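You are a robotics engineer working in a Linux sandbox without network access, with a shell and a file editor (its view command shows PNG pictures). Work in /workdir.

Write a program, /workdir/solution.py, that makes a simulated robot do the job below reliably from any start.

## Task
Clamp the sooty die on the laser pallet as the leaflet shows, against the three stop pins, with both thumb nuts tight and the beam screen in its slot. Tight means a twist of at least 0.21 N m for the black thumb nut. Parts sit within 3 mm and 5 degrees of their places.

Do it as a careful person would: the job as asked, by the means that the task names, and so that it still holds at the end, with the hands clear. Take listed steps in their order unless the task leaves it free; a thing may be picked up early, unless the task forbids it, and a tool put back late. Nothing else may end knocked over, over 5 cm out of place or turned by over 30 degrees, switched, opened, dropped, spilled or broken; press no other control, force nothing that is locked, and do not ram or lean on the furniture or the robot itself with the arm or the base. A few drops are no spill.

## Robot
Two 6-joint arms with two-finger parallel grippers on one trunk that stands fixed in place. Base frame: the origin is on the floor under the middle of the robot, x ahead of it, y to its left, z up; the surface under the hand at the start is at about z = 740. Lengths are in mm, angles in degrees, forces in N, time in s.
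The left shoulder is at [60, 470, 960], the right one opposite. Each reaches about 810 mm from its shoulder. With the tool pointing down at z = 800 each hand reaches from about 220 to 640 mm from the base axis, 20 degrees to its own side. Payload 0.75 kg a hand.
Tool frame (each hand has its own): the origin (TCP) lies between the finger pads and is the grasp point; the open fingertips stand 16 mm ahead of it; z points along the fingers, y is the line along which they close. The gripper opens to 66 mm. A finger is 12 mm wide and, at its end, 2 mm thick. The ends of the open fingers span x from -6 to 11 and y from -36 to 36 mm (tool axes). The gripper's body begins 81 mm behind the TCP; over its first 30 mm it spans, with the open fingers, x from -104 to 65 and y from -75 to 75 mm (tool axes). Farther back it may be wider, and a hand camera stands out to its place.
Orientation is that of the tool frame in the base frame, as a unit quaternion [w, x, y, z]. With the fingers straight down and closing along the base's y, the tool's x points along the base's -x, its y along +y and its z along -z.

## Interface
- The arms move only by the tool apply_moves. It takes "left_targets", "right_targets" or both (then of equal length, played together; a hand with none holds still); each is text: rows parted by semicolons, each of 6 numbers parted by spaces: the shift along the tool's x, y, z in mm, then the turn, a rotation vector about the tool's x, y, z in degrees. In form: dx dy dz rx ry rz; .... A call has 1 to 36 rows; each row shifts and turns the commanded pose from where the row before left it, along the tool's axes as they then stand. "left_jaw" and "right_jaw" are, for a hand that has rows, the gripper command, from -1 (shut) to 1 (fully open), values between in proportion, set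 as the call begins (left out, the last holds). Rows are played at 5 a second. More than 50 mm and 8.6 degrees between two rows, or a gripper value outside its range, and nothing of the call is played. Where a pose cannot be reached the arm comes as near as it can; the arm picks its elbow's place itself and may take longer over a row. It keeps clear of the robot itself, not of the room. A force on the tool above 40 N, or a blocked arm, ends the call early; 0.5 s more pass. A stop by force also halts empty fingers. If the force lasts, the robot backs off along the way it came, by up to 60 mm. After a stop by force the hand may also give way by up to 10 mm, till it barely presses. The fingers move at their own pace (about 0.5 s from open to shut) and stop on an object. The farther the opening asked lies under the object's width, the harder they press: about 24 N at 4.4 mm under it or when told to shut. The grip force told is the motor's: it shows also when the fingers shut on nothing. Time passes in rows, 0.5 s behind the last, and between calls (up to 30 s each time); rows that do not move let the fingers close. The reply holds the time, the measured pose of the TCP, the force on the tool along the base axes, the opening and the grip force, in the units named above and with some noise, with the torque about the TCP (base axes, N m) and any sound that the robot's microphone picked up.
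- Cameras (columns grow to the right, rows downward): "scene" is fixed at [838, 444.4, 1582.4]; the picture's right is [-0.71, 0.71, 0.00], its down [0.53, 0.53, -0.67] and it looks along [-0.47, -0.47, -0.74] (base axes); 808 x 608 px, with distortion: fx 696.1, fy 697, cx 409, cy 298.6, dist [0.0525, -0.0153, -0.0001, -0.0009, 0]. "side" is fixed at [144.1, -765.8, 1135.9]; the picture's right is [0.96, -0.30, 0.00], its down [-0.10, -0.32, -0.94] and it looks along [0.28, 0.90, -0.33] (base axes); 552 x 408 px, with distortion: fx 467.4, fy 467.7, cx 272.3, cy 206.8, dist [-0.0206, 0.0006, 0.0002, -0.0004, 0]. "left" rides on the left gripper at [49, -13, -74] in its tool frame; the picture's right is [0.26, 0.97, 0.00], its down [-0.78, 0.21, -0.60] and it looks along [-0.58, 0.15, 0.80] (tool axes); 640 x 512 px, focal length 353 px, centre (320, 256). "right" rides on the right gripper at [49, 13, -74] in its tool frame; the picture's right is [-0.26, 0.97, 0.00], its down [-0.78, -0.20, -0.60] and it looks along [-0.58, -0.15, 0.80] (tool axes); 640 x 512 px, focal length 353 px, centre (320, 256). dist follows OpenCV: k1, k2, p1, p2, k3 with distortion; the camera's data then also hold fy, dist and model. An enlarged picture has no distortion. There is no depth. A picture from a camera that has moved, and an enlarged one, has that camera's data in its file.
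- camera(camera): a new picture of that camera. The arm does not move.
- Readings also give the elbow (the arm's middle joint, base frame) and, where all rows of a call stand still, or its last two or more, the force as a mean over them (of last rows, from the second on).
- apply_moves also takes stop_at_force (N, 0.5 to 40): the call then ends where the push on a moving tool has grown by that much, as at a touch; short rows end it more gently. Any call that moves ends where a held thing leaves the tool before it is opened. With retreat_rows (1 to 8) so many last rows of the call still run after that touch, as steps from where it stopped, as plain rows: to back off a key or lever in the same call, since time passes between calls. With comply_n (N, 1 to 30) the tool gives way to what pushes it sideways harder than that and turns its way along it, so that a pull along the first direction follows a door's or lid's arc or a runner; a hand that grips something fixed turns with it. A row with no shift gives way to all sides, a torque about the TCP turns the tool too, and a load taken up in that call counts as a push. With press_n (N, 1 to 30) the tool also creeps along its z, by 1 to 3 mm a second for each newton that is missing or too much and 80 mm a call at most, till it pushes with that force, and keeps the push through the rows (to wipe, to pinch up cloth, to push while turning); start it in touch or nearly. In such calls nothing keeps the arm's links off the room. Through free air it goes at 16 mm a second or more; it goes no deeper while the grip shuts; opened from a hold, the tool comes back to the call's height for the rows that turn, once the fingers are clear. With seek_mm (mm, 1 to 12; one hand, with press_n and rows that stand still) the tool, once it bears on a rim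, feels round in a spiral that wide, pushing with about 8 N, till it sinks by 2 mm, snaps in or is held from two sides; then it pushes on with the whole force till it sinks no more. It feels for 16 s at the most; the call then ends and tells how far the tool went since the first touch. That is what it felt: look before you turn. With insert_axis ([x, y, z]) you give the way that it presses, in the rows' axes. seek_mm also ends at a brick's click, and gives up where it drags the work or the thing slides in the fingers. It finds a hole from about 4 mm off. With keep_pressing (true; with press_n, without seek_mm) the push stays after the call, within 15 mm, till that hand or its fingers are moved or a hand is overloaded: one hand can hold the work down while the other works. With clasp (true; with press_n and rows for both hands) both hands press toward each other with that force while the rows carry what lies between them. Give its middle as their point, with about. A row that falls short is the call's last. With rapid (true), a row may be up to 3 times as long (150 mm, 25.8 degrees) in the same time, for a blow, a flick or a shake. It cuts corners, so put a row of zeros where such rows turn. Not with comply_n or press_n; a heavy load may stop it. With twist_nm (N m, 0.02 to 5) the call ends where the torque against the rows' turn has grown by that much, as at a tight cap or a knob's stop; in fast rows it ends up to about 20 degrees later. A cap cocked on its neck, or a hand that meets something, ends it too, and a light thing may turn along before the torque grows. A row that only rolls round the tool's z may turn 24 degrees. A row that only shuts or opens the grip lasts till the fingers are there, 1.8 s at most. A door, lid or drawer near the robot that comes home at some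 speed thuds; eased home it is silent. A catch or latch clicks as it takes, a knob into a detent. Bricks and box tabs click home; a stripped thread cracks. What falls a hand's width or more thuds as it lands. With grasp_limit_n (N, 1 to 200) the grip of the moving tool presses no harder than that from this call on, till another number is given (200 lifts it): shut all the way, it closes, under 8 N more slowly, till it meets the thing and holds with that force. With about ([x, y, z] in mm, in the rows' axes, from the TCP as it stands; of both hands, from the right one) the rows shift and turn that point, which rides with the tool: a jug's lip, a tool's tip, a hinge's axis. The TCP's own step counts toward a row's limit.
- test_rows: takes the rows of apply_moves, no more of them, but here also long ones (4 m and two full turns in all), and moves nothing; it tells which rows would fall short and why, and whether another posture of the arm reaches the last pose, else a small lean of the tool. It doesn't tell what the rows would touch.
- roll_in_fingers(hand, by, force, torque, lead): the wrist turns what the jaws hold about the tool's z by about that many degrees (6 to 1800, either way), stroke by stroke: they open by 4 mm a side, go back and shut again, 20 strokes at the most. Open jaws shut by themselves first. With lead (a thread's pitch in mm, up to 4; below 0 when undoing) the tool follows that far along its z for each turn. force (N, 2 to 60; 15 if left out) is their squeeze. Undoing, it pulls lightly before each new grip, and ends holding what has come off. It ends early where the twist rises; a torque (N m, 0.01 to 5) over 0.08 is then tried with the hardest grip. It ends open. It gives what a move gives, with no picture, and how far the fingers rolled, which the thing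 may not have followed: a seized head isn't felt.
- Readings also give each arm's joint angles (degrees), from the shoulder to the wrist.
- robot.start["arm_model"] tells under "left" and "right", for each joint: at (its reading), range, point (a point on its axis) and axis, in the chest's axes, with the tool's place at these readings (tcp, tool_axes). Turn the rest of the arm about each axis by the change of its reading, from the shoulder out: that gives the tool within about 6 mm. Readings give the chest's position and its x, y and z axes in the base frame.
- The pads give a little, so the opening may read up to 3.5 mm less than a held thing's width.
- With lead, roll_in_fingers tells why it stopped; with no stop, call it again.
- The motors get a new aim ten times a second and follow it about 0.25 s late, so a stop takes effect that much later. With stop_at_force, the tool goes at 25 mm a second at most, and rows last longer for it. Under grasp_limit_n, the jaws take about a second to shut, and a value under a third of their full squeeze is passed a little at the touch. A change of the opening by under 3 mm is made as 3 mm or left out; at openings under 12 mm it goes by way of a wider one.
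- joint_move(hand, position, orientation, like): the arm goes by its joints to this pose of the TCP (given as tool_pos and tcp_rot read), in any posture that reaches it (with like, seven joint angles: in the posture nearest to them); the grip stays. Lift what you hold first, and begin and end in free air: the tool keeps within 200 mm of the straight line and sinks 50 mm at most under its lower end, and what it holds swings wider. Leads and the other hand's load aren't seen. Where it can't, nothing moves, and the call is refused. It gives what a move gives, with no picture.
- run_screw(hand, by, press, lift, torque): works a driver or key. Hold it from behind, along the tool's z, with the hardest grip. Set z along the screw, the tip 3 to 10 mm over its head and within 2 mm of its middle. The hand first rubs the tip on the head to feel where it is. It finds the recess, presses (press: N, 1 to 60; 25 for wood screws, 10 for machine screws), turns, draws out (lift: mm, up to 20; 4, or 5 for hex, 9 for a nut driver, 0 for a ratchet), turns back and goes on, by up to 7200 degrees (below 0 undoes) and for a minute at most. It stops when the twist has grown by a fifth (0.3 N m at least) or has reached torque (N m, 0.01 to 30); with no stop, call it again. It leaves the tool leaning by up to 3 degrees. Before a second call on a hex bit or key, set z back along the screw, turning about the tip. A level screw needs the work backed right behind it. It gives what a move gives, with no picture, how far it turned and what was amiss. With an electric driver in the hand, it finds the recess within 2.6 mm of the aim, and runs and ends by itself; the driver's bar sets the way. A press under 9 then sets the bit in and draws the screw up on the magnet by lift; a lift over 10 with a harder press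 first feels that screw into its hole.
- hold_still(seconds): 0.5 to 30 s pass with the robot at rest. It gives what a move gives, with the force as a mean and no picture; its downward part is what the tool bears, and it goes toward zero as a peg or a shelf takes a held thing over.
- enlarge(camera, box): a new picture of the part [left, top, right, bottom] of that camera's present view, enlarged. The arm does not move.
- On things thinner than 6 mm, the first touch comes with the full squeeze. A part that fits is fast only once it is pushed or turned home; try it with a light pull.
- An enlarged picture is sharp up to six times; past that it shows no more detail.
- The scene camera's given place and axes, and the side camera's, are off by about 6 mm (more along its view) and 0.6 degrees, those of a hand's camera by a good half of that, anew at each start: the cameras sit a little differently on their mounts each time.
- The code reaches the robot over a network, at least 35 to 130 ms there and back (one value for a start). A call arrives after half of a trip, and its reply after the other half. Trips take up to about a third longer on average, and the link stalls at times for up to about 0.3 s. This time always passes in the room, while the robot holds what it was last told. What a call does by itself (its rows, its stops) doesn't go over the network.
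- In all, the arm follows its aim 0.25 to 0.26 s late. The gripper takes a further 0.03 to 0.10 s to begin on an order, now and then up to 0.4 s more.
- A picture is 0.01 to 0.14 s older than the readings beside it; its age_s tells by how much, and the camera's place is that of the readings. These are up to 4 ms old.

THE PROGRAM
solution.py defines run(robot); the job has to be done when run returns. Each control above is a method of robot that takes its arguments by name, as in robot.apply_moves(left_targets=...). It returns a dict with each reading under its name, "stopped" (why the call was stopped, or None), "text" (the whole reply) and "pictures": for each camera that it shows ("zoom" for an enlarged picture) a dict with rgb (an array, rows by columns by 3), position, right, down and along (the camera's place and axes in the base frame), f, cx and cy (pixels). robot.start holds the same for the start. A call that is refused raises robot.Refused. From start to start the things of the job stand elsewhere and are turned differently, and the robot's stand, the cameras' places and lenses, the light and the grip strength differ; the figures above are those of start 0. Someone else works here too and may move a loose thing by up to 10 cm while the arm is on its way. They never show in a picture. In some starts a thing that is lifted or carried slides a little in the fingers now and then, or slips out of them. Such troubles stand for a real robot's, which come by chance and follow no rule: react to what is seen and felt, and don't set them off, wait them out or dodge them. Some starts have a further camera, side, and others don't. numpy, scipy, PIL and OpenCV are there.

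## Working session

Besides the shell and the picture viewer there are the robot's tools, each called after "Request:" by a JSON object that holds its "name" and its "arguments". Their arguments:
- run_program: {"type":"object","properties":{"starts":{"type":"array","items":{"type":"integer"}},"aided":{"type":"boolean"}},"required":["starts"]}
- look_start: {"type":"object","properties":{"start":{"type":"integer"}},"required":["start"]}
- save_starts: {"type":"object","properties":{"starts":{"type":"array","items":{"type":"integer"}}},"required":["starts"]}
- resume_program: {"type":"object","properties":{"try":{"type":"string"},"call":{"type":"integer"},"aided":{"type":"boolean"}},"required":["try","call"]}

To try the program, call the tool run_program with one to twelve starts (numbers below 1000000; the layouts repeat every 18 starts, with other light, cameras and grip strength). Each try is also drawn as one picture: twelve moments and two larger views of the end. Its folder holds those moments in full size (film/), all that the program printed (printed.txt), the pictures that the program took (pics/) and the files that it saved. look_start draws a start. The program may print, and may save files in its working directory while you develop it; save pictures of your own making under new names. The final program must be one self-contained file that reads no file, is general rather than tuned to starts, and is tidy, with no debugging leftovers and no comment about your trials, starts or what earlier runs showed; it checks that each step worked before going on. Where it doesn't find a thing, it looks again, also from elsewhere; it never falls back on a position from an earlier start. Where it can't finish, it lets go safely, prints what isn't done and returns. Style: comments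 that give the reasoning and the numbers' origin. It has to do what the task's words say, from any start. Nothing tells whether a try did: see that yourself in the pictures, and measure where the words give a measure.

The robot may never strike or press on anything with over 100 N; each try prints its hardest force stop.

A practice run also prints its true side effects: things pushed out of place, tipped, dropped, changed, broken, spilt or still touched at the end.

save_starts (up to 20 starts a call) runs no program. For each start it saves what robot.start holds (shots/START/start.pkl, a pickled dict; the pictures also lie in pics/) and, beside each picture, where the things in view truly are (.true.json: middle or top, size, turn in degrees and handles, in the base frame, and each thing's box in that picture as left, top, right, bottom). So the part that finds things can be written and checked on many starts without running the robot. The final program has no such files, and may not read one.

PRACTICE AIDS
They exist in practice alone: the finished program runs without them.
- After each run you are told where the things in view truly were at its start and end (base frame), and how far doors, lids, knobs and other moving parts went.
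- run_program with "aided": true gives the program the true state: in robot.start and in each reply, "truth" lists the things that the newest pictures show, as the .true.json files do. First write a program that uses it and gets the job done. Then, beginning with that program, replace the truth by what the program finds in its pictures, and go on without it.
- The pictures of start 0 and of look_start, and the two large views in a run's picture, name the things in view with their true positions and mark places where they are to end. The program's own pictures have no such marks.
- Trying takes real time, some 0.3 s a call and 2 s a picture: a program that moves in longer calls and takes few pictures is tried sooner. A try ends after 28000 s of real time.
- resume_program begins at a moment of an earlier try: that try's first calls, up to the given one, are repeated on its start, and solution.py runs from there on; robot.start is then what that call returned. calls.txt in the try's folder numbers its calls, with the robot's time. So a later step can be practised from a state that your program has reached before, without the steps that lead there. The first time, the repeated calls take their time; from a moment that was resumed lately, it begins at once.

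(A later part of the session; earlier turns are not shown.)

Request:
{"name": "run_program", "arguments": {"starts": [0]}}

```text
start 0: the program ran to its end; ended at 35 s after 44 calls; force stops 0; side effects: none; picture: runs/003_start0/film.png
truly, at the start (base frame, mm): stop pin middle [491.0, 292.0, 771.0], turned -36.0 degrees; stop pin middle [424.0, 274.0, 771.0], turned -54.0 degrees; stop pin middle [462.0, 203.0, 771.0], turned -90.0 degrees; sooty die middle [399.0, -154.0, 761.0], turned 73.0 degrees; rest bar middle [454.0, 337.0, 762.0], turned -117.0 degrees; heel post middle [427.0, 237.0, 779.0], turned -55.0 degrees; strap clamp middle [310.0, -65.0, 766.0], turned -90.0 degrees; rest bar middle [355.0, 389.0, 750.0], turned 165.0 degrees; heel post middle [390.0, 359.0, 767.0], turned 8.0 degrees; strap clamp middle [310.0, -198.0, 766.0], turned -90.0 degrees; beam screen middle [472.0, -198.0, 787.0], turned -90.0 degrees; black thumb nut middle [274.0, 183.0, 759.0], turned -128.0 degrees; black thumb nut middle [325.0, 90.0, 759.0], turned -14.0 degrees; laser pallet middle [424.0, 30.0, 794.0], turned -90.0 degrees; cream kit board middle [382.0, 30.0, 754.0], turned -90.0 degrees
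truly, at the end (base frame, mm): stop pin middle [491.0, 292.0, 771.0], turned -36.0 degrees; stop pin middle [424.0, 274.0, 771.0], turned -54.0 degrees; stop pin middle [462.0, 203.0, 771.0], turned -90.0 degrees; sooty die middle [399.0, -154.0, 761.0], turned 73.0 degrees; rest bar middle [454.0, 337.0, 762.0], turned -117.0 degrees; heel post middle [427.0, 237.0, 779.0], turned -55.0 degrees; strap clamp middle [310.0, -65.0, 766.0], turned -90.0 degrees; rest bar middle [355.0, 389.0, 750.0], turned 165.0 degrees; heel post middle [390.0, 359.0, 767.0], turned 8.0 degrees; strap clamp middle [310.0, -198.0, 766.0], turned -90.0 degrees; beam screen middle [472.0, -198.0, 787.0], turned -90.0 degrees; black thumb nut middle [274.0, 183.0, 759.0], turned -128.0 degrees; black thumb nut middle [325.0, 90.0, 759.0], turned -14.0 degrees; laser pallet middle [424.0, 30.0, 794.0], turned -90.0 degrees; cream kit board middle [382.0, 30.0, 754.0], turned -90.0 degrees; pallet leaflet middle [700.0, -54.0, 873.0], turned -75.0 degrees
, 909.4] [1.49 1.15 0.11] [-0.6, -0.5, -1.9] [49.9, 42.4, 0.0, 53.8, 0.0, 85.8, 49.9] None []
ax1 -1 wall 19.3 t 22.0 [406.9, 58.8, 909.6] [1.49 1.15 0.11] [-1.3, 2.2, -2.0] [49.9, 42.4, 0.0, 53.7, 0.0, 85.8, 49.9] None []
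ax1 -1 wall 19.9 t 22.8 [407.8, 58.0, 911.5] [1.26 1.03 0.11] [-5.0, 5.7, -2.7] [49.9, 42.4, 0.0, 53.4, 0.0, 85.9, 49.9] None []
ax1 -1 wall 21.3 t 23.5 [408.3, 57.0, 913.5] [1.15 0.8  0.  ] [-5.3, 6.9, -2.9] [49.9, 42.4, 0.0, 53.0, -0.1, 86.0, 49.9] None []
ax1 -1 wall 21.9 t 24.3 [408.7, 55.7, 916.4] [0.8  0.57 0.  ] [-6.3, 7.3, -2.5] [49.9, 42.4, 0.0, 52.4, -0.1, 86.2, 49.9] None []
ax1 -1 wall 22.5 t 25.1 [408.5, 55.4, 917.3] [ 0.8   0.57 -0.11] [-7.2, 8.2, -2.9] [50.0, 42.4, 0.0, 52.2, -0.1, 86.4, 49.9] None []
ax2 1 wall 23.3 t 25.9 [408.5, 54.8, 917.8] [ 0.8   0.46 -0.11] [-5.5, 8.1, -1.7] [50.0, 42.4, 0.0, 52.1, -0.1, 86.4, 49.9] None []
ax2 1 wall 24.0 t 26.7 [408.5, 54.7, 917.8] [ 0.69  0.46 -0.11] [-6.0, 7.7, -2.0] [50.0, 42.4, 0.0, 52.1, -0.1, 86.4, 49.9] None []
ax2 1 wall 24.8 t 27.5 [408.5, 54.6, 917.9] [ 0.69  0.46 -0.11] [-4.3, 5.0, -0.3] [50.0, 42.4, 0.0, 52.1, -0.1, 86.4, 49.9] None []
ax2 1 wall 25.6 t 28.2 [408.6, 54.5, 917.8] [ 0.69  0.46 -0.11] [-3.5, 2.5, 0.8] [50.0, 42.5, 0.0, 52.0, -0.1, 86.4, 49.9] None []
ax2 1 wall 27.0 t 29.1 [408.8, 53.9, 917.7] [ 0.57  0.34 -0.11] [-1.3, 1.9, 0.5] [50.0, 42.5, 0.0, 52.0, -0.1, 86.2, 49.9] None []
ax2 1 wall 27.6 t 29.9 [409.3, 53.3, 917.5] [ 0.46  0.34 -0.11] [0.0, 0.2, 2.6] [50.1, 42.5, 0.0, 52.1, -0.1, 86.0, 49.9] None []
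ax2 -1 wall 28.3 t 30.7 [408.9, 53.4, 916.9] [ 0.46  0.34 -0.11] [3.7, -2.3, 2.5] [50.1, 42.5, 0.0, 52.1, -0.1, 86.0, 49.9] None []
ax2 -1 wall 28.9 t 31.5 [408.8, 53.4, 916.7] [ 0.46  0.34 -0.11] [2.1, -1.3, 1.2] [50.1, 42.5, 0.0, 52.2, -0.1, 86.0, 49.9] None []
ax2 -1 wall 29.5 t 32.3 [408.7, 53.5, 916.5] [ 0.57  0.46 -0.11] [-5.4, 7.7, -1.1] [50.1, 42.5, 0.0, 52.2, -0.1, 86.0, 49.9] None []
ax2 -1 wall 30.2 t 33.1 [408.4, 53.8, 916.6] [ 0.69  0.46 -0.11] [-6.6, 7.5, -1.7] [50.1, 42.5, 0.0, 52.2, -0.1, 86.1, 49.9] None []
ax2 -1 wall 30.8 t 33.8 [408.4, 53.7, 916.7] [ 0.69  0.46 -0.11] [-6.2, 7.8, -2.2] [50.1, 42.5, 0.0, 52.1, -0.1, 86.2, 49.9] None []
ax2 -1 wall 32.2 t 34.6 [408.4, 54.1, 916.8] [ 0.69  0.57 -0.11] [-5.8, 6.4, -2.3] [50.1, 42.5, 0.0, 52.1, -0.1, 86.3, 49.9] None []
left hand would fall short: row 1 (row 1: the arm is stretched; short by 195.0 mm and 0.0 degrees; no clear posture reaches the last pose from here)
every row is in reach
```

```bash
cd /workdir; d=$(ls -d runs/* | tail -1); cat $d/printed.txt; ls $d/pics | wc -l; ls $d/pics | head -30
```

```text
start wall 0.0 t 0.0 [328.5, 133.0, 1018.8] [0.57 0.34 0.  ] [0.2, 0.3, -0.1] [51.5, 14.7, 0.0, 78.4, 0.0, 87.6, 51.4] None ['scene', 'right', 'left', 'side']
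zero wall 0.8 t 0.8 [328.2, 133.3, 1018.8] [0.69 0.46 0.  ] [-3.6, 2.9, -2.6] [51.5, 14.7, 0.0, 78.4, 0.0, 87.8, 51.4] None []
zero wall 1.5 t 1.6 [328.3, 133.2, 1019.0] [0.69 0.46 0.  ] [-3.7, 3.3, -3.2] [51.5, 14.8, 0.0, 78.4, 0.0, 87.8, 51.4] None []
zero wall 2.1 t 2.4 [328.3, 133.2, 1019.1] [0.69 0.46 0.  ] [-1.9, 2.7, -1.2] [51.5, 14.8, 0.0, 78.3, 0.0, 87.8, 51.4] None []
t: 2.4
left_tool_pos: [328.3, 133.2, 1019.1]
left_tcp_rot: [-0.004, 0.0, 1.0, 0.006]
left_wrist_force: [-1.9, 2.7, -1.2]
left_mean force: [-2.42, 3.43, -2.35]
left_torque: [-0.12, -0.06, 0.0]
left_gripper_width: 65.9
left_gripper_force: 0.0
left_joint angles: [51.5, 14.8, 0.0, 78.3, 0.0, 87.8, 51.4]
left_elbow: [143.0, 365.2, 1234.9]
right_tool_pos: [317.2, -157.0, 1073.1]
right_tcp_rot: [-0.004, -0.001, 1.0, -0.005]
right_wrist_force: [-2.5, -1.9, -2.4]
right_mean force: [-1.9, -2.62, -2.47]
right_torque: [0.12, -0.05, 0.02]
right_gripper_width: 65.9
right_gripper_force: 0.1
right_joint angles: [50.6, 9.6, 0.0, 75.2, 0.0, 96.0, 50.5]
right_elbow: [129.0, -386.2, 1246.1]
left joints allow a turn about the tool's z of: [220.0, -120.0]
chest position: [-0.1, -0.0, 959.8]
chest axes: [[1.0, 0.0, 0.0], [0.0, 1.0, 0.0], [0.0, 0.0, 1.0]]
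dict_keys(['stopped', 'text', 't', 'left_tool_pos', 'left_tcp_rot', 'left_wrist_force', 'left_mean force', 'left_torque', 'left_gripper_width', 'left_gripper_force', 'left_joint angles', 'left_elbow', 'right_tool_pos', 'right_tcp_rot', 'right_wrist_force', 'right_mean force', 'right_torque', 'right_gripper_width', 'right_gripper_force', 'right_joint angles', 'right_elbow', "left joints allow a turn about the tool's z of", 'chest position', 'chest axes', 'pictures'])
move wall 3.2 t 3.8 [405.4, 52.7, 921.0] [0.57 0.34 0.  ] [-7.8, 9.1, -2.4] [50.4, 42.0, 0.0, 52.2, 0.0, 86.4, 50.4] None []
zero wall 3.7 t 4.6 [406.4, 51.7, 920.1] [0.46 0.34 0.  ] [-7.2, 9.2, -1.8] [50.4, 42.4, 0.0, 51.8, 0.0, 86.6, 50.4] None []
hold wall 4.7 t 6.3 [406.7, 51.6, 920.2] [0.46 0.34 0.  ] [-6.4, 7.2, -2.0] [50.4, 42.4, 0.0, 51.7, 0.0, 86.6, 50.3] None []
ax0 1 wall 6.1 t 7.1 [406.7, 51.6, 920.2] [0.46 0.34 0.  ] [-3.2, 3.9, -1.0] [50.4, 42.4, 0.0, 51.6, 0.0, 86.6, 50.3] None []
ax0 1 wall 6.7 t 7.9 [406.7, 51.6, 920.1] [0.46 0.34 0.  ] [2.4, -3.0, 1.2] [50.4, 42.4, 0.0, 51.6, 0.0, 86.6, 50.3] None []
ax0 1 wall 7.3 t 8.7 [405.6, 52.9, 917.4] [0.8  0.57 0.  ] [3.9, -5.7, 3.5] [50.4, 42.5, 0.0, 52.2, 0.0, 86.5, 50.3] None []
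ax0 1 wall 7.9 t 9.4 [405.2, 53.3, 915.8] [1.03 0.69 0.  ] [4.8, -5.8, 2.2] [50.4, 42.5, 0.0, 52.4, 0.0, 86.4, 50.3] None []
ax0 1 wall 8.5 t 10.2 [404.0, 53.3, 914.0] [ 1.15  0.8  -0.11] [5.0, -6.5, 2.1] [50.5, 42.5, 0.0, 52.8, 0.0, 86.1, 50.4] None []
ax0 1 wall 9.1 t 11.0 [403.2, 54.2, 911.6] [ 1.26  1.03 -0.11] [6.4, -6.9, 1.5] [50.5, 42.5, 0.0, 53.3, 0.0, 86.0, 50.4] None []
ax0 -1 wall 9.6 t 11.8 [403.2, 54.2, 911.5] [ 1.26  1.03 -0.11] [-0.8, -0.2, -0.5] [50.5, 42.4, 0.0, 53.3, 0.0, 85.9, 50.4] None []
ax0 -1 wall 11.0 t 12.6 [403.2, 54.1, 911.8] [ 1.26  1.03 -0.11] [-5.2, 5.6, -2.8] [50.5, 42.4, 0.0, 53.3, 0.0, 85.9, 50.4] None []
ax0 -1 wall 11.6 t 13.4 [403.4, 53.9, 912.0] [ 1.26  0.92 -0.11] [-4.8, 5.4, -2.8] [50.5, 42.4, 0.0, 53.2, 0.0, 86.0, 50.4] None []
ax0 -1 wall 12.3 t 14.1 [404.5, 52.7, 915.5] [ 0.92  0.69 -0.11] [-6.0, 8.1, -1.5] [50.5, 42.4, 0.0, 52.6, 0.0, 86.2, 50.4] None []
ax0 -1 wall 12.9 t 14.9 [405.6, 52.5, 917.5] [0.8  0.46 0.  ] [-6.9, 8.8, -3.2] [50.4, 42.4, 0.0, 52.2, 0.0, 86.4, 50.3] None []
ax0 -1 wall 13.5 t 15.7 [405.9, 52.7, 917.7] [0.8  0.46 0.  ] [-7.0, 7.3, -1.2] [50.4, 42.4, 0.0, 52.1, 0.0, 86.4, 50.3] None []
ax1 1 wall 14.1 t 16.5 [406.6, 53.0, 917.8] [0.8  0.46 0.  ] [1.3, -1.8, 0.8] [50.3, 42.4, 0.0, 52.1, 0.0, 86.4, 50.3] None []
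ax1 1 wall 14.7 t 17.3 [407.0, 53.4, 917.7] [0.8  0.46 0.  ] [-0.3, 0.0, 0.6] [50.2, 42.5, 0.0, 52.1, 0.0, 86.4, 50.2] None []
ax1 1 wall 16.0 t 18.1 [407.5, 55.1, 916.4] [1.03 0.69 0.  ] [3.7, -5.4, 2.3] [50.1, 42.5, 0.0, 52.3, 0.0, 86.4, 50.1] None []
ax1 1 wall 16.7 t 18.8 [407.2, 56.5, 913.6] [1.26 0.92 0.  ] [4.5, -6.2, 1.7] [50.0, 42.5, 0.0, 52.9, 0.0, 86.2, 50.0] None []
ax1 1 wall 17.3 t 19.6 [407.6, 57.2, 913.2] [1.26 0.92 0.  ] [5.4, -7.1, 1.1] [49.9, 42.5, 0.0, 53.0, 0.0, 86.1, 49.9] None []
ax1 1 wall 18.0 t 20.4 [406.8, 58.8, 909.4] [1.49 1.15 0.11] [6.5, -8.2, 1.4] [49.9, 42.5, 0.0, 53.7, 0.0, 85.8, 49.9] None []
ax1 -1 wall 18.6 t 21.2 [406.8, 58.9, 909.4] [1.49 1.15 0.11] [-0.6, -0.5, -1.9] [49.9, 42.4, 0.0, 53.8, 0.0, 85.8, 49.9] None []
ax1 -1 wall 19.3 t 22.0 [406.9, 58.8, 909.6] [1.49 1.15 0.11] [-1.3, 2.2, -2.0] [49.9, 42.4, 0.0, 53.7, 0.0, 85.8, 49.9] None []
ax1 -1 wall 19.9 t 22.8 [407.8, 58.0, 911.5] [1.26 1.03 0.11] [-5.0, 5.7, -2.7] [49.9, 42.4, 0.0, 53.4, 0.0, 85.9, 49.9] None []
ax1 -1 wall 21.3 t 23.5 [408.3, 57.0, 913.5] [1.15 0.8  0.  ] [-5.3, 6.9, -2.9] [49.9, 42.4, 0.0, 53.0, -0.1, 86.0, 49.9] None []
ax1 -1 wall 21.9 t 24.3 [408.7, 55.7, 916.4] [0.8  0.57 0.  ] [-6.3, 7.3, -2.5] [49.9, 42.4, 0.0, 52.4, -0.1, 86.2, 49.9] None []
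ax1 -1 wall 22.5 t 25.1 [408.5, 55.4, 917.3] [ 0.8   0.57 -0.11] [-7.2, 8.2, -2.9] [50.0, 42.4, 0.0, 52.2, -0.1, 86.4, 49.9] None []
ax2 1 wall 23.3 t 25.9 [408.5, 54.8, 917.8] [ 0.8   0.46 -0.11] [-5.5, 8.1, -1.7] [50.0, 42.4, 0.0, 52.1, -0.1, 86.4, 49.9] None []
ax2 1 wall 24.0 t 26.7 [408.5, 54.7, 917.8] [ 0.69  0.46 -0.11] [-6.0, 7.7, -2.0] [50.0, 42.4, 0.0, 52.1, -0.1, 86.4, 49.9] None []
ax2 1 wall 24.8 t 27.5 [408.5, 54.6, 917.9] [ 0.69  0.46 -0.11] [-4.3, 5.0, -0.3] [50.0, 42.4, 0.0, 52.1, -0.1, 86.4, 49.9] None []
ax2 1 wall 25.6 t 28.2 [408.6, 54.5, 917.8] [ 0.69  0.46 -0.11] [-3.5, 2.5, 0.8] [50.0, 42.5, 0.0, 52.0, -0.1, 86.4, 49.9] None []
ax2 1 wall 27.0 t 29.1 [408.8, 53.9, 917.7] [ 0.57  0.34 -0.11] [-1.3, 1.9, 0.5] [50.0, 42.5, 0.0, 52.0, -0.1, 86.2, 49.9] None []
ax2 1 wall 27.6 t 29.9 [409.3, 53.3, 917.5] [ 0.46  0.34 -0.11] [0.0, 0.2, 2.6] [50.1, 42.5, 0.0, 52.1, -0.1, 86.0, 49.9] None []
ax2 -1 wall 28.3 t 30.7 [408.9, 53.4, 916.9] [ 0.46  0.34 -0.11] [3.7, -2.3, 2.5] [50.1, 42.5, 0.0, 52.1, -0.1, 86.0, 49.9] None []
ax2 -1 wall 28.9 t 31.5 [408.8, 53.4, 916.7] [ 0.46  0.34 -0.11] [2.1, -1.3, 1.2] [50.1, 42.5, 0.0, 52.2, -0.1, 86.0, 49.9] None []
ax2 -1 wall 29.5 t 32.3 [408.7, 53.5, 916.5] [ 0.57  0.46 -0.11] [-5.4, 7.7, -1.1] [50.1, 42.5, 0.0, 52.2, -0.1, 86.0, 49.9] None []
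ax2 -1 wall 30.2 t 33.1 [408.4, 53.8, 916.6] [ 0.69  0.46 -0.11] [-6.6, 7.5, -1.7] [50.1, 42.5, 0.0, 52.2, -0.1, 86.1, 49.9] None []
ax2 -1 wall 30.8 t 33.8 [408.4, 53.7, 916.7] [ 0.69  0.46 -0.11] [-6.2, 7.8, -2.2] [50.1, 42.5, 0.0, 52.1, -0.1, 86.2, 49.9] None []
ax2 -1 wall 32.2 t 34.6 [408.4, 54.1, 916.8] [ 0.69  0.57 -0.11] [-5.8, 6.4, -2.3] [50.1, 42.5, 0.0, 52.1, -0.1, 86.3, 49.9] None []
left hand would fall short: row 1 (row 1: the arm is stretched; short by 195.0 mm and 0.0 degrees; no clear posture reaches the last pose from here)
every row is in reach
8
000_left.json
000_left.png
000_right.json
000_right.png
000_scene.json
000_scene.png
000_side.json
000_side.png
```

```bash
mkdir -p /workdir/exp && cd /workdir && cat > exp/base.py <<'EOF'
import numpy as np, cv2, time, pickle
from scipy.spatial.transform import Rotation as Rot
D=np.pi/180
def q2R(q): return Rot.from_quat([q[1],q[2],q[3],q[0]]).as_matrix()
def Rx(a): c,s=np.cos(a*D),np.sin(a*D); return np.array([[1,0,0],[0,c,-s],[0,s,c]])
def Ry(a): c,s=np.cos(a*D),np.sin(a*D); return np.array([[c,0,s],[0,1,0],[-s,0,c]])
def Rz(a): c,s=np.cos(a*D),np.sin(a*D); return np.array([[c,-s,0],[s,c,0],[0,0,1]])
def pose(R,p):
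    T=np.eye(4); T[:3,:3]=R; T[:3,3]=p; return T
def inv(T): return pose(T[:3,:3].T,-T[:3,:3].T@T[:3,3])
SG={'left':-1,'right':1}
LT=199.7
def fk(side,q):
    s=SG[side]; A=Rz(s*q[0]); B=A@Ry(q[1]+q[2]); R=B@Rz(s*q[3])@Ry(q[4])@Rz(s*q[5])
    p=np.array([60,-s*470,960.])+A@Ry(q[1])@[60,0,300]+B[:,2]*300+R[:,2]*LT
    return pose(R,p)
def ik(side,T,near=None):
    s=SG[side]; w=T[:3,3]-T[:3,2]*LT-[60,-s*470,960.]
    az=np.arctan2(w[1],w[0])/D; r=np.hypot(w[0],w[1]); d=np.hypot(r,w[2]); a=np.hypot(60,300); b=300
    if d>a+b-0.01: return None
    bend=np.arccos((d*d-a*a-b*b)/(2*a*b))/D; off=np.arctan2(60,300)/D
    up=np.arctan2(r,w[2])/D-np.arccos((a*a+d*d-b*b)/(2*a*d))/D
    q1=up-off; q2=bend+off
    M=(Rz(az)@Ry(q1+q2)).T@T[:3,:3]
    q4=np.arccos(np.clip(M[2,2],-1,1))/D; q3=np.arctan2(M[1,2],M[0,2])/D; q5=np.arctan2(M[2,1],-M[2,0])/D
    return np.array([s*az,q1,q2,s*q3,q4,s*q5])
def joints(r,side):
    j=r[side+'_joint angles']; return np.array([j[0],j[1]]+list(j[3:]))
def tool(r,side): return pose(q2R(r[side+'_tcp_rot']),r[side+'_tool_pos'])
def row(A,B):
    d=inv(A)@B; return np.r_[d[:3,3],Rot.from_matrix(d[:3,:3]).as_rotvec(degrees=True)]
def down(yaw=0,tilt=0,az=0):
    return Rz(az)@Ry(-tilt)@Rz(-az)@Rz(yaw)@Ry(180)
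class Bot:
    def __init__(s,robot):
        s.r=robot; s.last=robot.start; s.log=[]; s.t0=time.time()
        s.cmd={h:tool(robot.start,h) for h in SG}; s.n=0
    def rec(s,kind,r,**k):
        e={a:b for a,b in r.items() if a not in('pictures',)}; e.update(k); e['kind']=kind; e['cmd']={h:s.cmd[h].copy() for h in SG}; e['wall']=time.time()-s.t0
        e['cams']={c:{a:b for a,b in p.items() if a!='rgb'} for c,p in r.get('pictures',{}).items()}
        s.n+=1; e['n']=s.n; s.log.append(e)
    def go(s,hold=0,jaw={},**tg):
        opts={k:tg.pop(k) for k in list(tg) if k not in SG}
        qs={h:(ik(h,s.cmd[h]), ik(h,t) if np.ndim(t)==2 else np.array(t,float)) for h,t in tg.items()}
        for n in range(1,37):
            P={h:[s.cmd[h]]+[fk(h,a+(b-a)*(i+1)/n) for i in range(n)] for h,(a,b) in qs.items()}
            rows={h:np.array([row(p[i],p[i+1]) for i in range(n)]+[np.zeros(6)]*hold) for h,p in P.items()}
            if all(np.linalg.norm(x[:,:3],axis=1).max()<40 and np.linalg.norm(x[:,3:],axis=1).max()<8.4 for x in rows.values()): break
        kw={h+'_targets':';'.join(' '.join('%.4f'%v for v in x) for x in rows[h]) for h in rows}
        for h,j in jaw.items(): kw[h+'_jaw']=j
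        r=s.r.apply_moves(**kw,**opts)
        for h in P: s.cmd[h]=P[h][-1]
        s.last=r; s.rec('move',r,opts=opts)
        if r['stopped']: print('STOPPED',r['stopped'])
        return r
    def pic(s,cam,box=None,**k):
        r=s.r.camera(camera=cam) if box is None else s.r.enlarge(camera=cam,box=box)
        s.rec('pic',r,cam=cam,read={a:b for a,b in s.last.items() if a!='pictures'},**k)
        return r['pictures'][cam if box is None else 'zoom']
    def dump(s): pickle.dump(s.log,open('log.pkl','wb'))
EOF
cat > exp/e1.py <<'EOF'
def run(robot):
    b=Bot(robot)
    P=[t for t in robot.start['truth'] if t['name']=='laser pallet'][0]['centre']
    for h in SG:
        print(h,np.round(row(fk(h,joints(robot.start,h)),tool(robot.start,h)),2))
    b.go(left=pose(down(0),[380,250,950]),right=pose(down(0),[380,-250,950]),hold=3)
    q={h:ik(h,b.cmd[h]) for h in SG}
    seq=list(np.arange(1,9)*.3)+list(2.4-np.arange(1,17)*.3)+list(-2.4+np.arange(1,9)*.3)
    for d in seq: b.go(left=q['left']+d,right=q['right']+d,hold=1)
    print('wall',time.time()-b.t0)
    b.go(right=pose(down(0),[300,-330,1000]))
    x,y=P[:2]
    for k,(dx,dy,z,yaw,tilt) in enumerate([(30,0,900,0,10),(30,0,860,-50,15),(30,40,860,-90,10),(30,30,850,30,20),(20,20,880,-140,0),(20,0,860,-50,35)]):
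        b.go(left=pose(down(yaw,tilt,-50),[x+dx,y+dy,z]),hold=3,jaw={'left':1 if k!=1 else -0.5})
        b.pic('left')
        if k in (0,3): b.pic('left',[160,80,480,336])
    print('wall',time.time()-b.t0)
    b.dump()
EOF
cat exp/base.py exp/e1.py > solution.py
```

```text
(no output)
```

Request:
{"name": "run_program", "arguments": {"starts": [0,5,13], "aided": true}}

```text
start 0: the program ran to its end; ended at 57 s after 48 calls; force stops 0; side effects: none; picture: runs/004_start0/film.png
truly, at the start (base frame, mm): stop pin middle [491.0, 292.0, 771.0], turned -36.0 degrees; stop pin middle [424.0, 274.0, 771.0], turned -54.0 degrees; stop pin middle [462.0, 203.0, 771.0], turned -90.0 degrees; sooty die middle [399.0, -154.0, 761.0], turned 73.0 degrees; rest bar middle [454.0, 337.0, 762.0], turned -117.0 degrees; heel post middle [427.0, 237.0, 779.0], turned -55.0 degrees; strap clamp middle [310.0, -65.0, 766.0], turned -90.0 degrees; rest bar middle [355.0, 389.0, 750.0], turned 165.0 degrees; heel post middle [390.0, 359.0, 767.0], turned 8.0 degrees; strap clamp middle [310.0, -198.0, 766.0], turned -90.0 degrees; beam screen middle [472.0, -198.0, 787.0], turned -90.0 degrees; black thumb nut middle [274.0, 183.0, 759.0], turned -128.0 degrees; black thumb nut middle [325.0, 90.0, 759.0], turned -14.0 degrees; laser pallet middle [424.0, 30.0, 794.0], turned -90.0 degrees; cream kit board middle [382.0, 30.0, 754.0], turned -90.0 degrees
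truly, at the end (base frame, mm): stop pin middle [491.0, 292.0, 771.0], turned -36.0 degrees; stop pin middle [424.0, 274.0, 771.0], turned -54.0 degrees; stop pin middle [462.0, 203.0, 771.0], turned -90.0 degrees; sooty die middle [399.0, -154.0, 761.0], turned 73.0 degrees; rest bar middle [454.0, 337.0, 762.0], turned -117.0 degrees; heel post middle [427.0, 237.0, 779.0], turned -55.0 degrees; strap clamp middle [310.0, -65.0, 766.0], turned -90.0 degrees; rest bar middle [355.0, 389.0, 750.0], turned 165.0 degrees; heel post middle [390.0, 359.0, 767.0], turned 8.0 degrees; strap clamp middle [310.0, -198.0, 766.0], turned -90.0 degrees; beam screen middle [472.0, -198.0, 787.0], turned -90.0 degrees; black thumb nut middle [274.0, 183.0, 759.0], turned -128.0 degrees; black thumb nut middle [325.0, 90.0, 759.0], turned -14.0 degrees; laser pallet middle [424.0, 30.0, 794.0], turned -90.0 degrees; cream kit board middle [382.0, 30.0, 754.0], turned -90.0 degrees; pallet leaflet middle [700.0, -54.0, 873.0], turned -75.0 degrees
left [-0.02  0.52  0.25 -0.03 -0.09 -0.1 ]
right [-0.08 -0.09  0.08  0.03  0.01 -0.01]
wall 30.373305082321167
wall 57.85024356842041

start 5: the program ran to its end; ended at 56 s after 48 calls; force stops 0; side effects: none; picture: runs/004_start5/film.png
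truly, at the start (base frame, mm): stop pin middle [412.0, 391.0, 771.0], turned 115.0 degrees; stop pin middle [431.0, 329.0, 771.0], turned 105.0 degrees; stop pin middle [479.0, 248.0, 771.0], turned 59.0 degrees; sooty die middle [394.0, -148.0, 761.0], turned -90.0 degrees; rest bar middle [521.0, 335.0, 750.0], turned 145.0 degrees; heel post middle [440.0, 377.0, 779.0], turned -172.0 degrees; strap clamp middle [310.0, -15.0, 766.0], turned -90.0 degrees; rest bar middle [469.0, 427.0, 750.0], turned -26.0 degrees; heel post middle [378.0, 431.0, 767.0], turned -103.0 degrees; strap clamp middle [310.0, -148.0, 766.0], turned -90.0 degrees; beam screen middle [472.0, -148.0, 787.0], turned -90.0 degrees; black thumb nut middle [277.0, 194.0, 759.0], turned 42.0 degrees; black thumb nut middle [329.0, 116.0, 759.0], turned 25.0 degrees; laser pallet middle [424.0, 80.0, 794.0], turned -90.0 degrees; cream kit board middle [382.0, 80.0, 754.0], turned -90.0 degrees; pallet leaflet middle [672.0, -31.0, 873.0], turned -81.0 degrees
truly, at the end (base frame, mm): stop pin middle [412.0, 391.0, 771.0], turned 115.0 degrees; stop pin middle [431.0, 329.0, 771.0], turned 105.0 degrees; stop pin middle [479.0, 248.0, 771.0], turned 59.0 degrees; sooty die middle [394.0, -148.0, 761.0], turned -90.0 degrees; rest bar middle [521.0, 335.0, 750.0], turned 145.0 degrees; heel post middle [440.0, 377.0, 779.0], turned -172.0 degrees; strap clamp middle [310.0, -15.0, 766.0], turned -90.0 degrees; rest bar middle [469.0, 427.0, 750.0], turned -26.0 degrees; heel post middle [378.0, 431.0, 767.0], turned -103.0 degrees; strap clamp middle [310.0, -148.0, 766.0], turned -90.0 degrees; beam screen middle [472.0, -148.0, 787.0], turned -90.0 degrees; black thumb nut middle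 [277.0, 194.0, 759.0], turned 42.0 degrees; black thumb nut middle [329.0, 116.0, 759.0], turned 25.0 degrees; laser pallet middle [424.0, 80.0, 794.0], turned -90.0 degrees; cream kit board middle [382.0, 80.0, 754.0], turned -90.0 degrees; pallet leaflet middle [672.0, -31.0, 873.0], turned -81.0 degrees
left [ 0.47  0.46 -0.32 -0.01 -0.04  0.01]
right [ 0.31 -0.3  -0.37 -0.04 -0.11 -0.03]
wall 29.478809356689453
wall 56.75941824913025

start 13: the program ran to its end; ended at 59 s after 48 calls; force stops 0; side effects: none; picture: runs/004_start13/film.png
truly, at the start (base frame, mm): stop pin middle [493.0, 375.0, 771.0], turned 9.0 degrees; stop pin middle [447.0, 292.0, 771.0], turned -44.0 degrees; stop pin middle [432.0, 251.0, 771.0], turned 23.0 degrees; sooty die middle [394.0, -148.0, 761.0], turned -90.0 degrees; rest bar middle [358.0, 373.0, 762.0], turned -5.0 degrees; heel post middle [487.0, 421.0, 767.0], turned 177.0 degrees; strap clamp middle [310.0, -15.0, 766.0], turned -90.0 degrees; rest bar middle [414.0, 350.0, 762.0], turned 21.0 degrees; heel post middle [538.0, 293.0, 749.0], turned 96.0 degrees; strap clamp middle [310.0, -148.0, 766.0], turned -90.0 degrees; beam screen middle [472.0, -148.0, 787.0], turned -90.0 degrees; black thumb nut middle [312.0, 206.0, 759.0], turned -86.0 degrees; black thumb nut middle [275.0, 101.0, 759.0], turned -177.0 degrees; laser pallet middle [424.0, 80.0, 794.0], turned -90.0 degrees; cream kit board middle [382.0, 80.0, 754.0], turned -90.0 degrees; pallet leaflet middle [706.0, 27.0, 873.0], turned -75.0 degrees
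truly, at the end (base frame, mm): stop pin middle [493.0, 375.0, 771.0], turned 9.0 degrees; stop pin middle [447.0, 292.0, 771.0], turned -44.0 degrees; stop pin middle [432.0, 251.0, 771.0], turned 23.0 degrees; sooty die middle [394.0, -148.0, 761.0], turned -90.0 degrees; rest bar middle [358.0, 373.0, 762.0], turned -5.0 degrees; heel post middle [487.0, 421.0, 767.0], turned 177.0 degrees; strap clamp middle [310.0, -15.0, 766.0], turned -90.0 degrees; rest bar middle [414.0, 350.0, 762.0], turned 21.0 degrees; heel post middle [538.0, 293.0, 749.0], turned 96.0 degrees; strap clamp middle [310.0, -148.0, 766.0], turned -90.0 degrees; beam screen middle [472.0, -148.0, 787.0], turned -90.0 degrees; black thumb nut middle [312.0, 206.0, 759.0], turned -86.0 degrees; black thumb nut middle [275.0, 101.0, 759.0], turned -177.0 degrees; laser pallet middle [424.0, 80.0, 794.0], turned -90.0 degrees; cream kit board middle [382.0, 80.0, 754.0], turned -90.0 degrees; pallet leaflet middle [706.0, 27.0, 873.0], turned -75.0 degrees
left [ 0.37  0.45  0.    0.05 -0.02 -0.09]
right [-0.15 -0.33 -0.26 -0.06 -0.03  0.1 ]
wall 30.93308734893799
wall 63.7894606590271
```

```bash
cd /workdir; ls runs; tail -n 5 runs/00[4-6]*/printed.txt; ls runs/004*/ runs/004*/pics
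```

```text
002_start10
003_start0
004_start0
004_start13
004_start5
==> runs/004_start0/printed.txt <==
left [-0.02  0.52  0.25 -0.03 -0.09 -0.1 ]
right [-0.08 -0.09  0.08  0.03  0.01 -0.01]
wall 30.373305082321167
wall 57.85024356842041

==> runs/004_start13/printed.txt <==
left [ 0.37  0.45  0.    0.05 -0.02 -0.09]
right [-0.15 -0.33 -0.26 -0.06 -0.03  0.1 ]
wall 30.93308734893799
wall 63.7894606590271

==> runs/004_start5/printed.txt <==
left [ 0.47  0.46 -0.32 -0.01 -0.04  0.01]
right [ 0.31 -0.3  -0.37 -0.04 -0.11 -0.03]
wall 29.478809356689453
wall 56.75941824913025
runs/004_start0/:
calls.txt
film
film.png
log.pkl
pics
printed.txt
solution.py

runs/004_start0/pics:
000_left.json
000_left.png
000_right.json
000_right.png
000_scene.json
000_scene.png
000_side.json
000_side.png
042_left.json
042_left.png
044_zoom.json
044_zoom.png
046_left.json
046_left.png
048_left.json
048_left.png
051_left.json
051_left.png
052_zoom.json
052_zoom.png
055_left.json
055_left.png
057_left.json
057_left.png

runs/004_start13/:
calls.txt
film
film.png
log.pkl
pics
printed.txt
solution.py

runs/004_start13/pics:
000_left.json
000_left.png
000_right.json
000_right.png
000_scene.json
000_scene.png
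000_side.json
000_side.png
043_left.json
043_left.png
044_zoom.json
044_zoom.png
047_left.json
047_left.png
049_left.json
049_left.png
052_left.json
052_left.png
053_zoom.json
053_zoom.png
056_left.json
056_left.png
058_left.json
058_left.png

runs/004_start5/:
calls.txt
film
film.png
log.pkl
pics
printed.txt
solution.py

runs/004_start5/pics:
000_left.json
000_left.png
000_right.json
000_right.png
000_scene.json
000_scene.png
000_side.json
000_side.png
042_left.json
042_left.png
043_zoom.json
043_zoom.png
046_left.json
046_left.png
048_left.json
048_left.png
051_left.json
051_left.png
052_zoom.json
052_zoom.png
055_left.json
055_left.png
057_left.json
057_left.png
```

```bash
cd /workdir; cat > mont.py <<'EOF'
import cv2,glob,numpy as np,sys
def mont(files,out='pics/m.png',cols=3,w=600,h=None):
    ims=[]
    for x in files:
        im=cv2.imread(x) if isinstance(x,str) else x
        hh=h or int(w*0.8); k=min(w/im.shape[1],hh/im.shape[0])
        im=cv2.resize(im,None,fx=k,fy=k,interpolation=cv2.INTER_AREA)[:hh,:w]
        c=np.zeros((hh,w,3),np.uint8); c[:im.shape[0],:im.shape[1]]=im
        if isinstance(x,str): cv2.putText(c,x.split('/')[-1][:-4],(4,16),0,0.55,(0,255,255),1)
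        ims.append(c)
    while len(ims)%cols: ims.append(ims[0]*0)
    cv2.imwrite(out,np.vstack([np.hstack(ims[i:i+cols]) for i in range(0,len(ims),cols)]))
if __name__=='__main__': mont(sys.argv[3:],cols=int(sys.argv[1]),w=int(sys.argv[2]))
EOF
python3 mont.py 3 600 runs/004_start5/pics/0[45]*.png
python3 -c "
exec(open('exp/base.py').read())
np.set_printoptions(precision=2,suppress=True,linewidth=200)
for st in (0,5):
  L=pickle.load(open(f'runs/004_start{st}/log.pkl','rb'))
  for i,e in enumerate(L[:33]):
    if st==0 or i%4==0: print(*[ np.r_[ik(h,e['cmd'][h])-joints(e,h)] for h in SG], e['left_wrist_force'])
  for e in L[33:]:
    if e['kind']=='move': print(ik('left',e['cmd']['left']),ik('left',e['cmd']['left'])-joints(e,'left'),row(fk('left',joints(e,'left')),tool(e,'left')))
"
```

```text
[-0.09 -1.5   0.72 -0.4  -0.62  0.21] [-0.19 -1.    0.32 -0.   -0.12 -0.09] [5.2, -4.0, 0.0]
[ 0.21 -1.1   0.82 -0.3  -0.22  0.51] [ 0.11 -0.7   0.32 -0.3  -0.02  0.21] [5.8, -3.3, 0.4]
[ 0.21 -0.8   0.42 -0.2  -0.02  0.41] [ 0.11 -0.3   0.22 -0.1   0.18  0.21] [5.4, -3.5, 0.7]
[ 0.11 -0.5   0.62 -0.1  -0.12  0.31] [ 0.21  0.    0.22 -0.3   0.28  0.41] [1.8, -1.7, -0.3]
[ 0.21 -0.2   0.52 -0.2   0.08  0.51] [ 0.31  0.3   0.32 -0.4   0.18  0.61] [1.3, -1.6, 0.0]
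[ 0.41  0.1   0.62 -0.3   0.28  0.71] [ 0.01  0.5   0.32 -0.1   0.28  0.31] [1.5, -1.6, 2.0]
[ 0.31  0.4   0.62 -0.4   0.18  0.51] [ 0.21  0.7   0.22 -0.2   0.18  0.21] [1.8, -1.0, 1.2]
[ 0.31  0.5   0.62 -0.4  -0.02  0.71] [ 0.31  0.8   0.22 -0.2   0.48  0.51] [0.7, 0.8, 2.0]
[ 0.21  0.5   0.42 -0.4   0.08  0.51] [ 0.21  0.6   0.32 -0.2   0.28  0.61] [-1.6, 1.3, 1.1]
[-0.09  0.2   0.12 -0.4  -0.32  0.11] [ 0.01  0.3   0.02 -0.2   0.18  0.31] [-2.3, 1.1, 1.0]
[ 0.01 -0.1  -0.18 -0.6  -0.22  0.11] [-0.09  0.   -0.18 -0.3  -0.12  0.01] [-2.0, 1.6, -1.6]
[-0.19 -0.4  -0.28 -0.3  -0.22  0.11] [ 0.01 -0.3  -0.08 -0.4  -0.42  0.11] [-1.6, 0.4, -2.4]
[ 0.01 -0.7  -0.18 -0.6  -0.42  0.21] [-0.09 -0.6  -0.18 -0.3  -0.12 -0.19] [-0.6, 0.5, -1.7]
[-0.09 -1.   -0.18 -0.4  -0.42 -0.09] [ 0.01 -0.9  -0.38 -0.6  -0.02  0.41] [-1.0, -0.5, -1.7]
[ 0.01 -1.2  -0.28 -0.4  -0.22  0.21] [-0.09 -1.2  -0.28 -0.5  -0.32  0.11] [-0.4, 0.5, -3.4]
[-0.09 -1.3  -0.18 -0.4  -0.42 -0.09] [ 0.01 -1.2  -0.28 -0.5  -0.22  0.01] [-0.6, 0.2, -3.7]
[-0.09 -1.6   0.02 -0.4  -0.62 -0.09] [ 0.01 -1.4  -0.18 -0.6  -0.22 -0.09] [-0.4, -0.3, -2.5]
[-0.09 -1.4  -0.18 -0.5  -0.42  0.21] [ 0.11 -1.4  -0.18 -0.6  -0.22  0.31] [0.9, -0.9, -2.7]
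[ 0.01 -1.5  -0.08 -0.6  -0.52  0.11] [ 0.11 -1.2  -0.38 -0.6  -0.12  0.31] [0.1, -0.5, -3.4]
[ 0.11 -1.3  -0.18 -0.7  -0.12  0.11] [ 0.11 -1.3  -0.38 -0.7  -0.02  0.21] [2.0, -1.8, -2.2]
[ 0.11 -1.4  -0.28 -0.6  -0.22  0.51] [ 0.01 -1.5  -0.28 -0.4  -0.12  0.31] [1.4, 0.3, -3.4]
[ 0.01 -1.4  -0.38 -0.6  -0.32  0.31] [ 0.11 -1.4  -0.28 -0.6  -0.12  0.21] [0.5, -0.6, -3.4]
[ 0.01 -1.3  -0.28 -0.4   0.08  0.21] [ 0.21 -1.3  -0.28 -0.8  -0.12  0.21] [0.3, -0.2, -3.6]
[ 0.01 -1.6  -0.08 -0.6  -0.22  0.01] [ 0.01 -1.3  -0.38 -0.5  -0.02  0.31] [-0.7, 0.0, -3.1]
[ 0.21 -1.4  -0.38 -0.7  -0.22  0.51] [ 0.11 -1.3  -0.28 -0.6  -0.02  0.41] [1.2, -0.9, -2.6]
[ 0.21 -0.9   0.02 -0.3   0.28  0.61] [ 0.21 -1.    0.02 -0.3   0.38  0.51] [2.5, -1.1, -1.5]
[ 0.41 -0.6   0.22 -0.6   0.18  0.51] [ 0.21 -0.7   0.32 -0.1   0.38  0.11] [2.2, -0.7, -0.6]
[ 0.21 -0.3   0.32 -0.3   0.28  0.41] [ 0.21 -0.4   0.22 -0.2   0.38  0.31] [4.2, -2.1, 0.8]
[ 0.41  0.    0.52 -0.4   0.18  0.71] [ 0.31 -0.1   0.42 -0.3   0.18  0.51] [2.5, -0.4, 1.1]
[ 0.41  0.3   0.12 -0.4   0.38  0.91] [ 0.31  0.2   0.12 -0.4   0.48  0.71] [2.1, -0.9, 1.3]
[ 0.31  0.6   0.32 -0.4   0.18  0.51] [ 0.41  0.5   0.32 -0.3   0.38  0.41] [0.9, -0.6, 2.6]
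[ 0.41  0.7   0.22 -0.4   0.38  0.71] [ 0.41  0.7   0.22 -0.3   0.58  0.51] [0.6, -0.2, 2.0]
[ 0.31  0.5   0.42 -0.3   0.18  0.71] [ 0.21  0.5   0.22 -0.1   0.38  0.51] [0.8, -0.3, 2.3]
[ 34.51   8.7  100.32  -0.    70.98  34.51] [ 0.21  0.5   0.32 -0.3   0.18  0.71] [ 0.16  0.25 -0.5   0.12 -0.02 -0.06]
[48.04 45.95 49.55  0.35 74.5  47.98] [ 0.04 -0.15  0.45 -0.15 -0.3   0.08] [ 0.07 -0.01 -0.68  0.04 -0.1  -0.12]
[47.98 43.68 62.31  0.61 59.02 -2.26] [-0.02 -2.32  0.81  0.11 -0.58 -0.16] [ 0.2  -0.06 -0.59  0.04 -0.04 -0.12]
[ 45.13  40.73  67.04   0.95  62.27 -45.24] [-0.07 -2.17  0.54 -0.15  0.07 -0.04] [-0.15 -0.19 -0.26  0.04 -0.    0.04]
[45.61 36.94 77.9   2.11 45.23 74.39] [ 1.21 -1.76  0.5   0.51 -0.27  1.19] [-0.03 -0.07 -0.41  0.06 -0.1  -0.07]
[ 47.56  50.66  43.94   0.    85.4  -92.44] [ 0.16  0.06  0.14 -0.1   0.2  -0.14] [-0.26 -0.37 -0.46 -0.03 -0.07  0.07]
[48.62 32.86 88.45  1.97 23.72 -2.94] [ 0.22 -2.14  0.95 -0.43 -0.88  0.86] [-0.05 -0.39 -0.65  0.05 -0.08 -0.08]
[-0.19 -1.3   0.52  0.2  -0.22 -0.39] [-0.09 -1.2   0.32 -0.4  -0.32  0.01] [7.1, -3.5, 1.0]
[0.21 0.   0.52 0.2  0.08 0.01] [ 0.21  0.1   0.12 -0.5   0.48  0.41] [1.0, -0.5, 1.6]
[ 0.01  0.5   0.32  0.3   0.28 -0.19] [ 0.41  0.8   0.52 -0.3   0.28  0.51] [0.6, 0.1, 1.1]
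[-0.29 -0.7  -0.08 -0.   -0.32 -0.09] [ 0.21 -0.4  -0.28 -0.8  -0.32  0.41] [-3.6, 1.8, -2.2]
[-0.19 -1.4  -0.28 -0.   -0.32 -0.19] [ 0.11 -1.2  -0.48 -0.7  -0.02  0.51] [-0.3, 0.0, -2.8]
[-0.29 -1.1  -0.28  0.2  -0.12 -0.29] [ 0.11 -1.1  -0.78 -0.7   0.08  0.51] [-0.2, -0.6, -3.3]
[-0.19 -1.2  -0.58 -0.   -0.02 -0.29] [ 0.01 -1.   -0.78 -0.8  -0.12  0.11] [-0.5, -1.2, -3.5]
[-0.09  0.1   0.12  0.4   0.48 -0.39] [ 0.51  0.3   0.32 -0.7   0.28  0.81] [3.2, -1.3, 1.3]
[ 0.01  0.4   0.32  0.4   0.18 -0.29] [ 0.51  0.7   0.32 -0.4   0.48  0.51] [-1.6, 0.5, 0.3]
[ 34.51   8.7  100.32  -0.    70.98  34.51] [ 0.01  0.4   0.32  0.4   0.08 -0.29] [ 0.3   0.28  0.42 -0.03 -0.04 -0.06]
[44.36 36.76 66.29  1.06 67.   44.02] [ 0.16  0.36 -0.21  0.56 -0.2   0.02] [ 0.01  0.76  0.07 -0.13 -0.   -0.15]
[44.16 36.15 76.17  1.89 52.77 -6.78] [ 0.06 -0.15  0.57  0.59 -0.03 -0.48] [ 0.27 -0.58 -0.52  0.05 -0.05  0.01]
[ 41.03  33.93  79.39   1.85  56.81 -49.85] [-0.17 -1.97  0.49  0.45  0.31 -0.35] [-0.32 -0.55 -0.49  0.02 -0.12 -0.02]
[41.31 30.92 88.83  4.56 40.55 68.36] [ 0.91 -1.68  0.73  1.26 -0.25  1.06] [ 0.17  0.77 -0.   -0.08 -0.04 -0.06]
[ 43.94  40.72  62.49   0.    76.79 -96.06] [-0.06  0.22 -0.21  0.3   0.39 -0.66] [ 0.39 -0.41 -0.54 -0.    0.02 -0.07]
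[ 44.24  27.15  98.77   9.93  19.49 -14.1 ] [ 0.04 -1.75  0.47  1.33 -0.21 -1.  ] [ 0.01 -0.41 -0.52  0.09 -0.07 -0.06]
```

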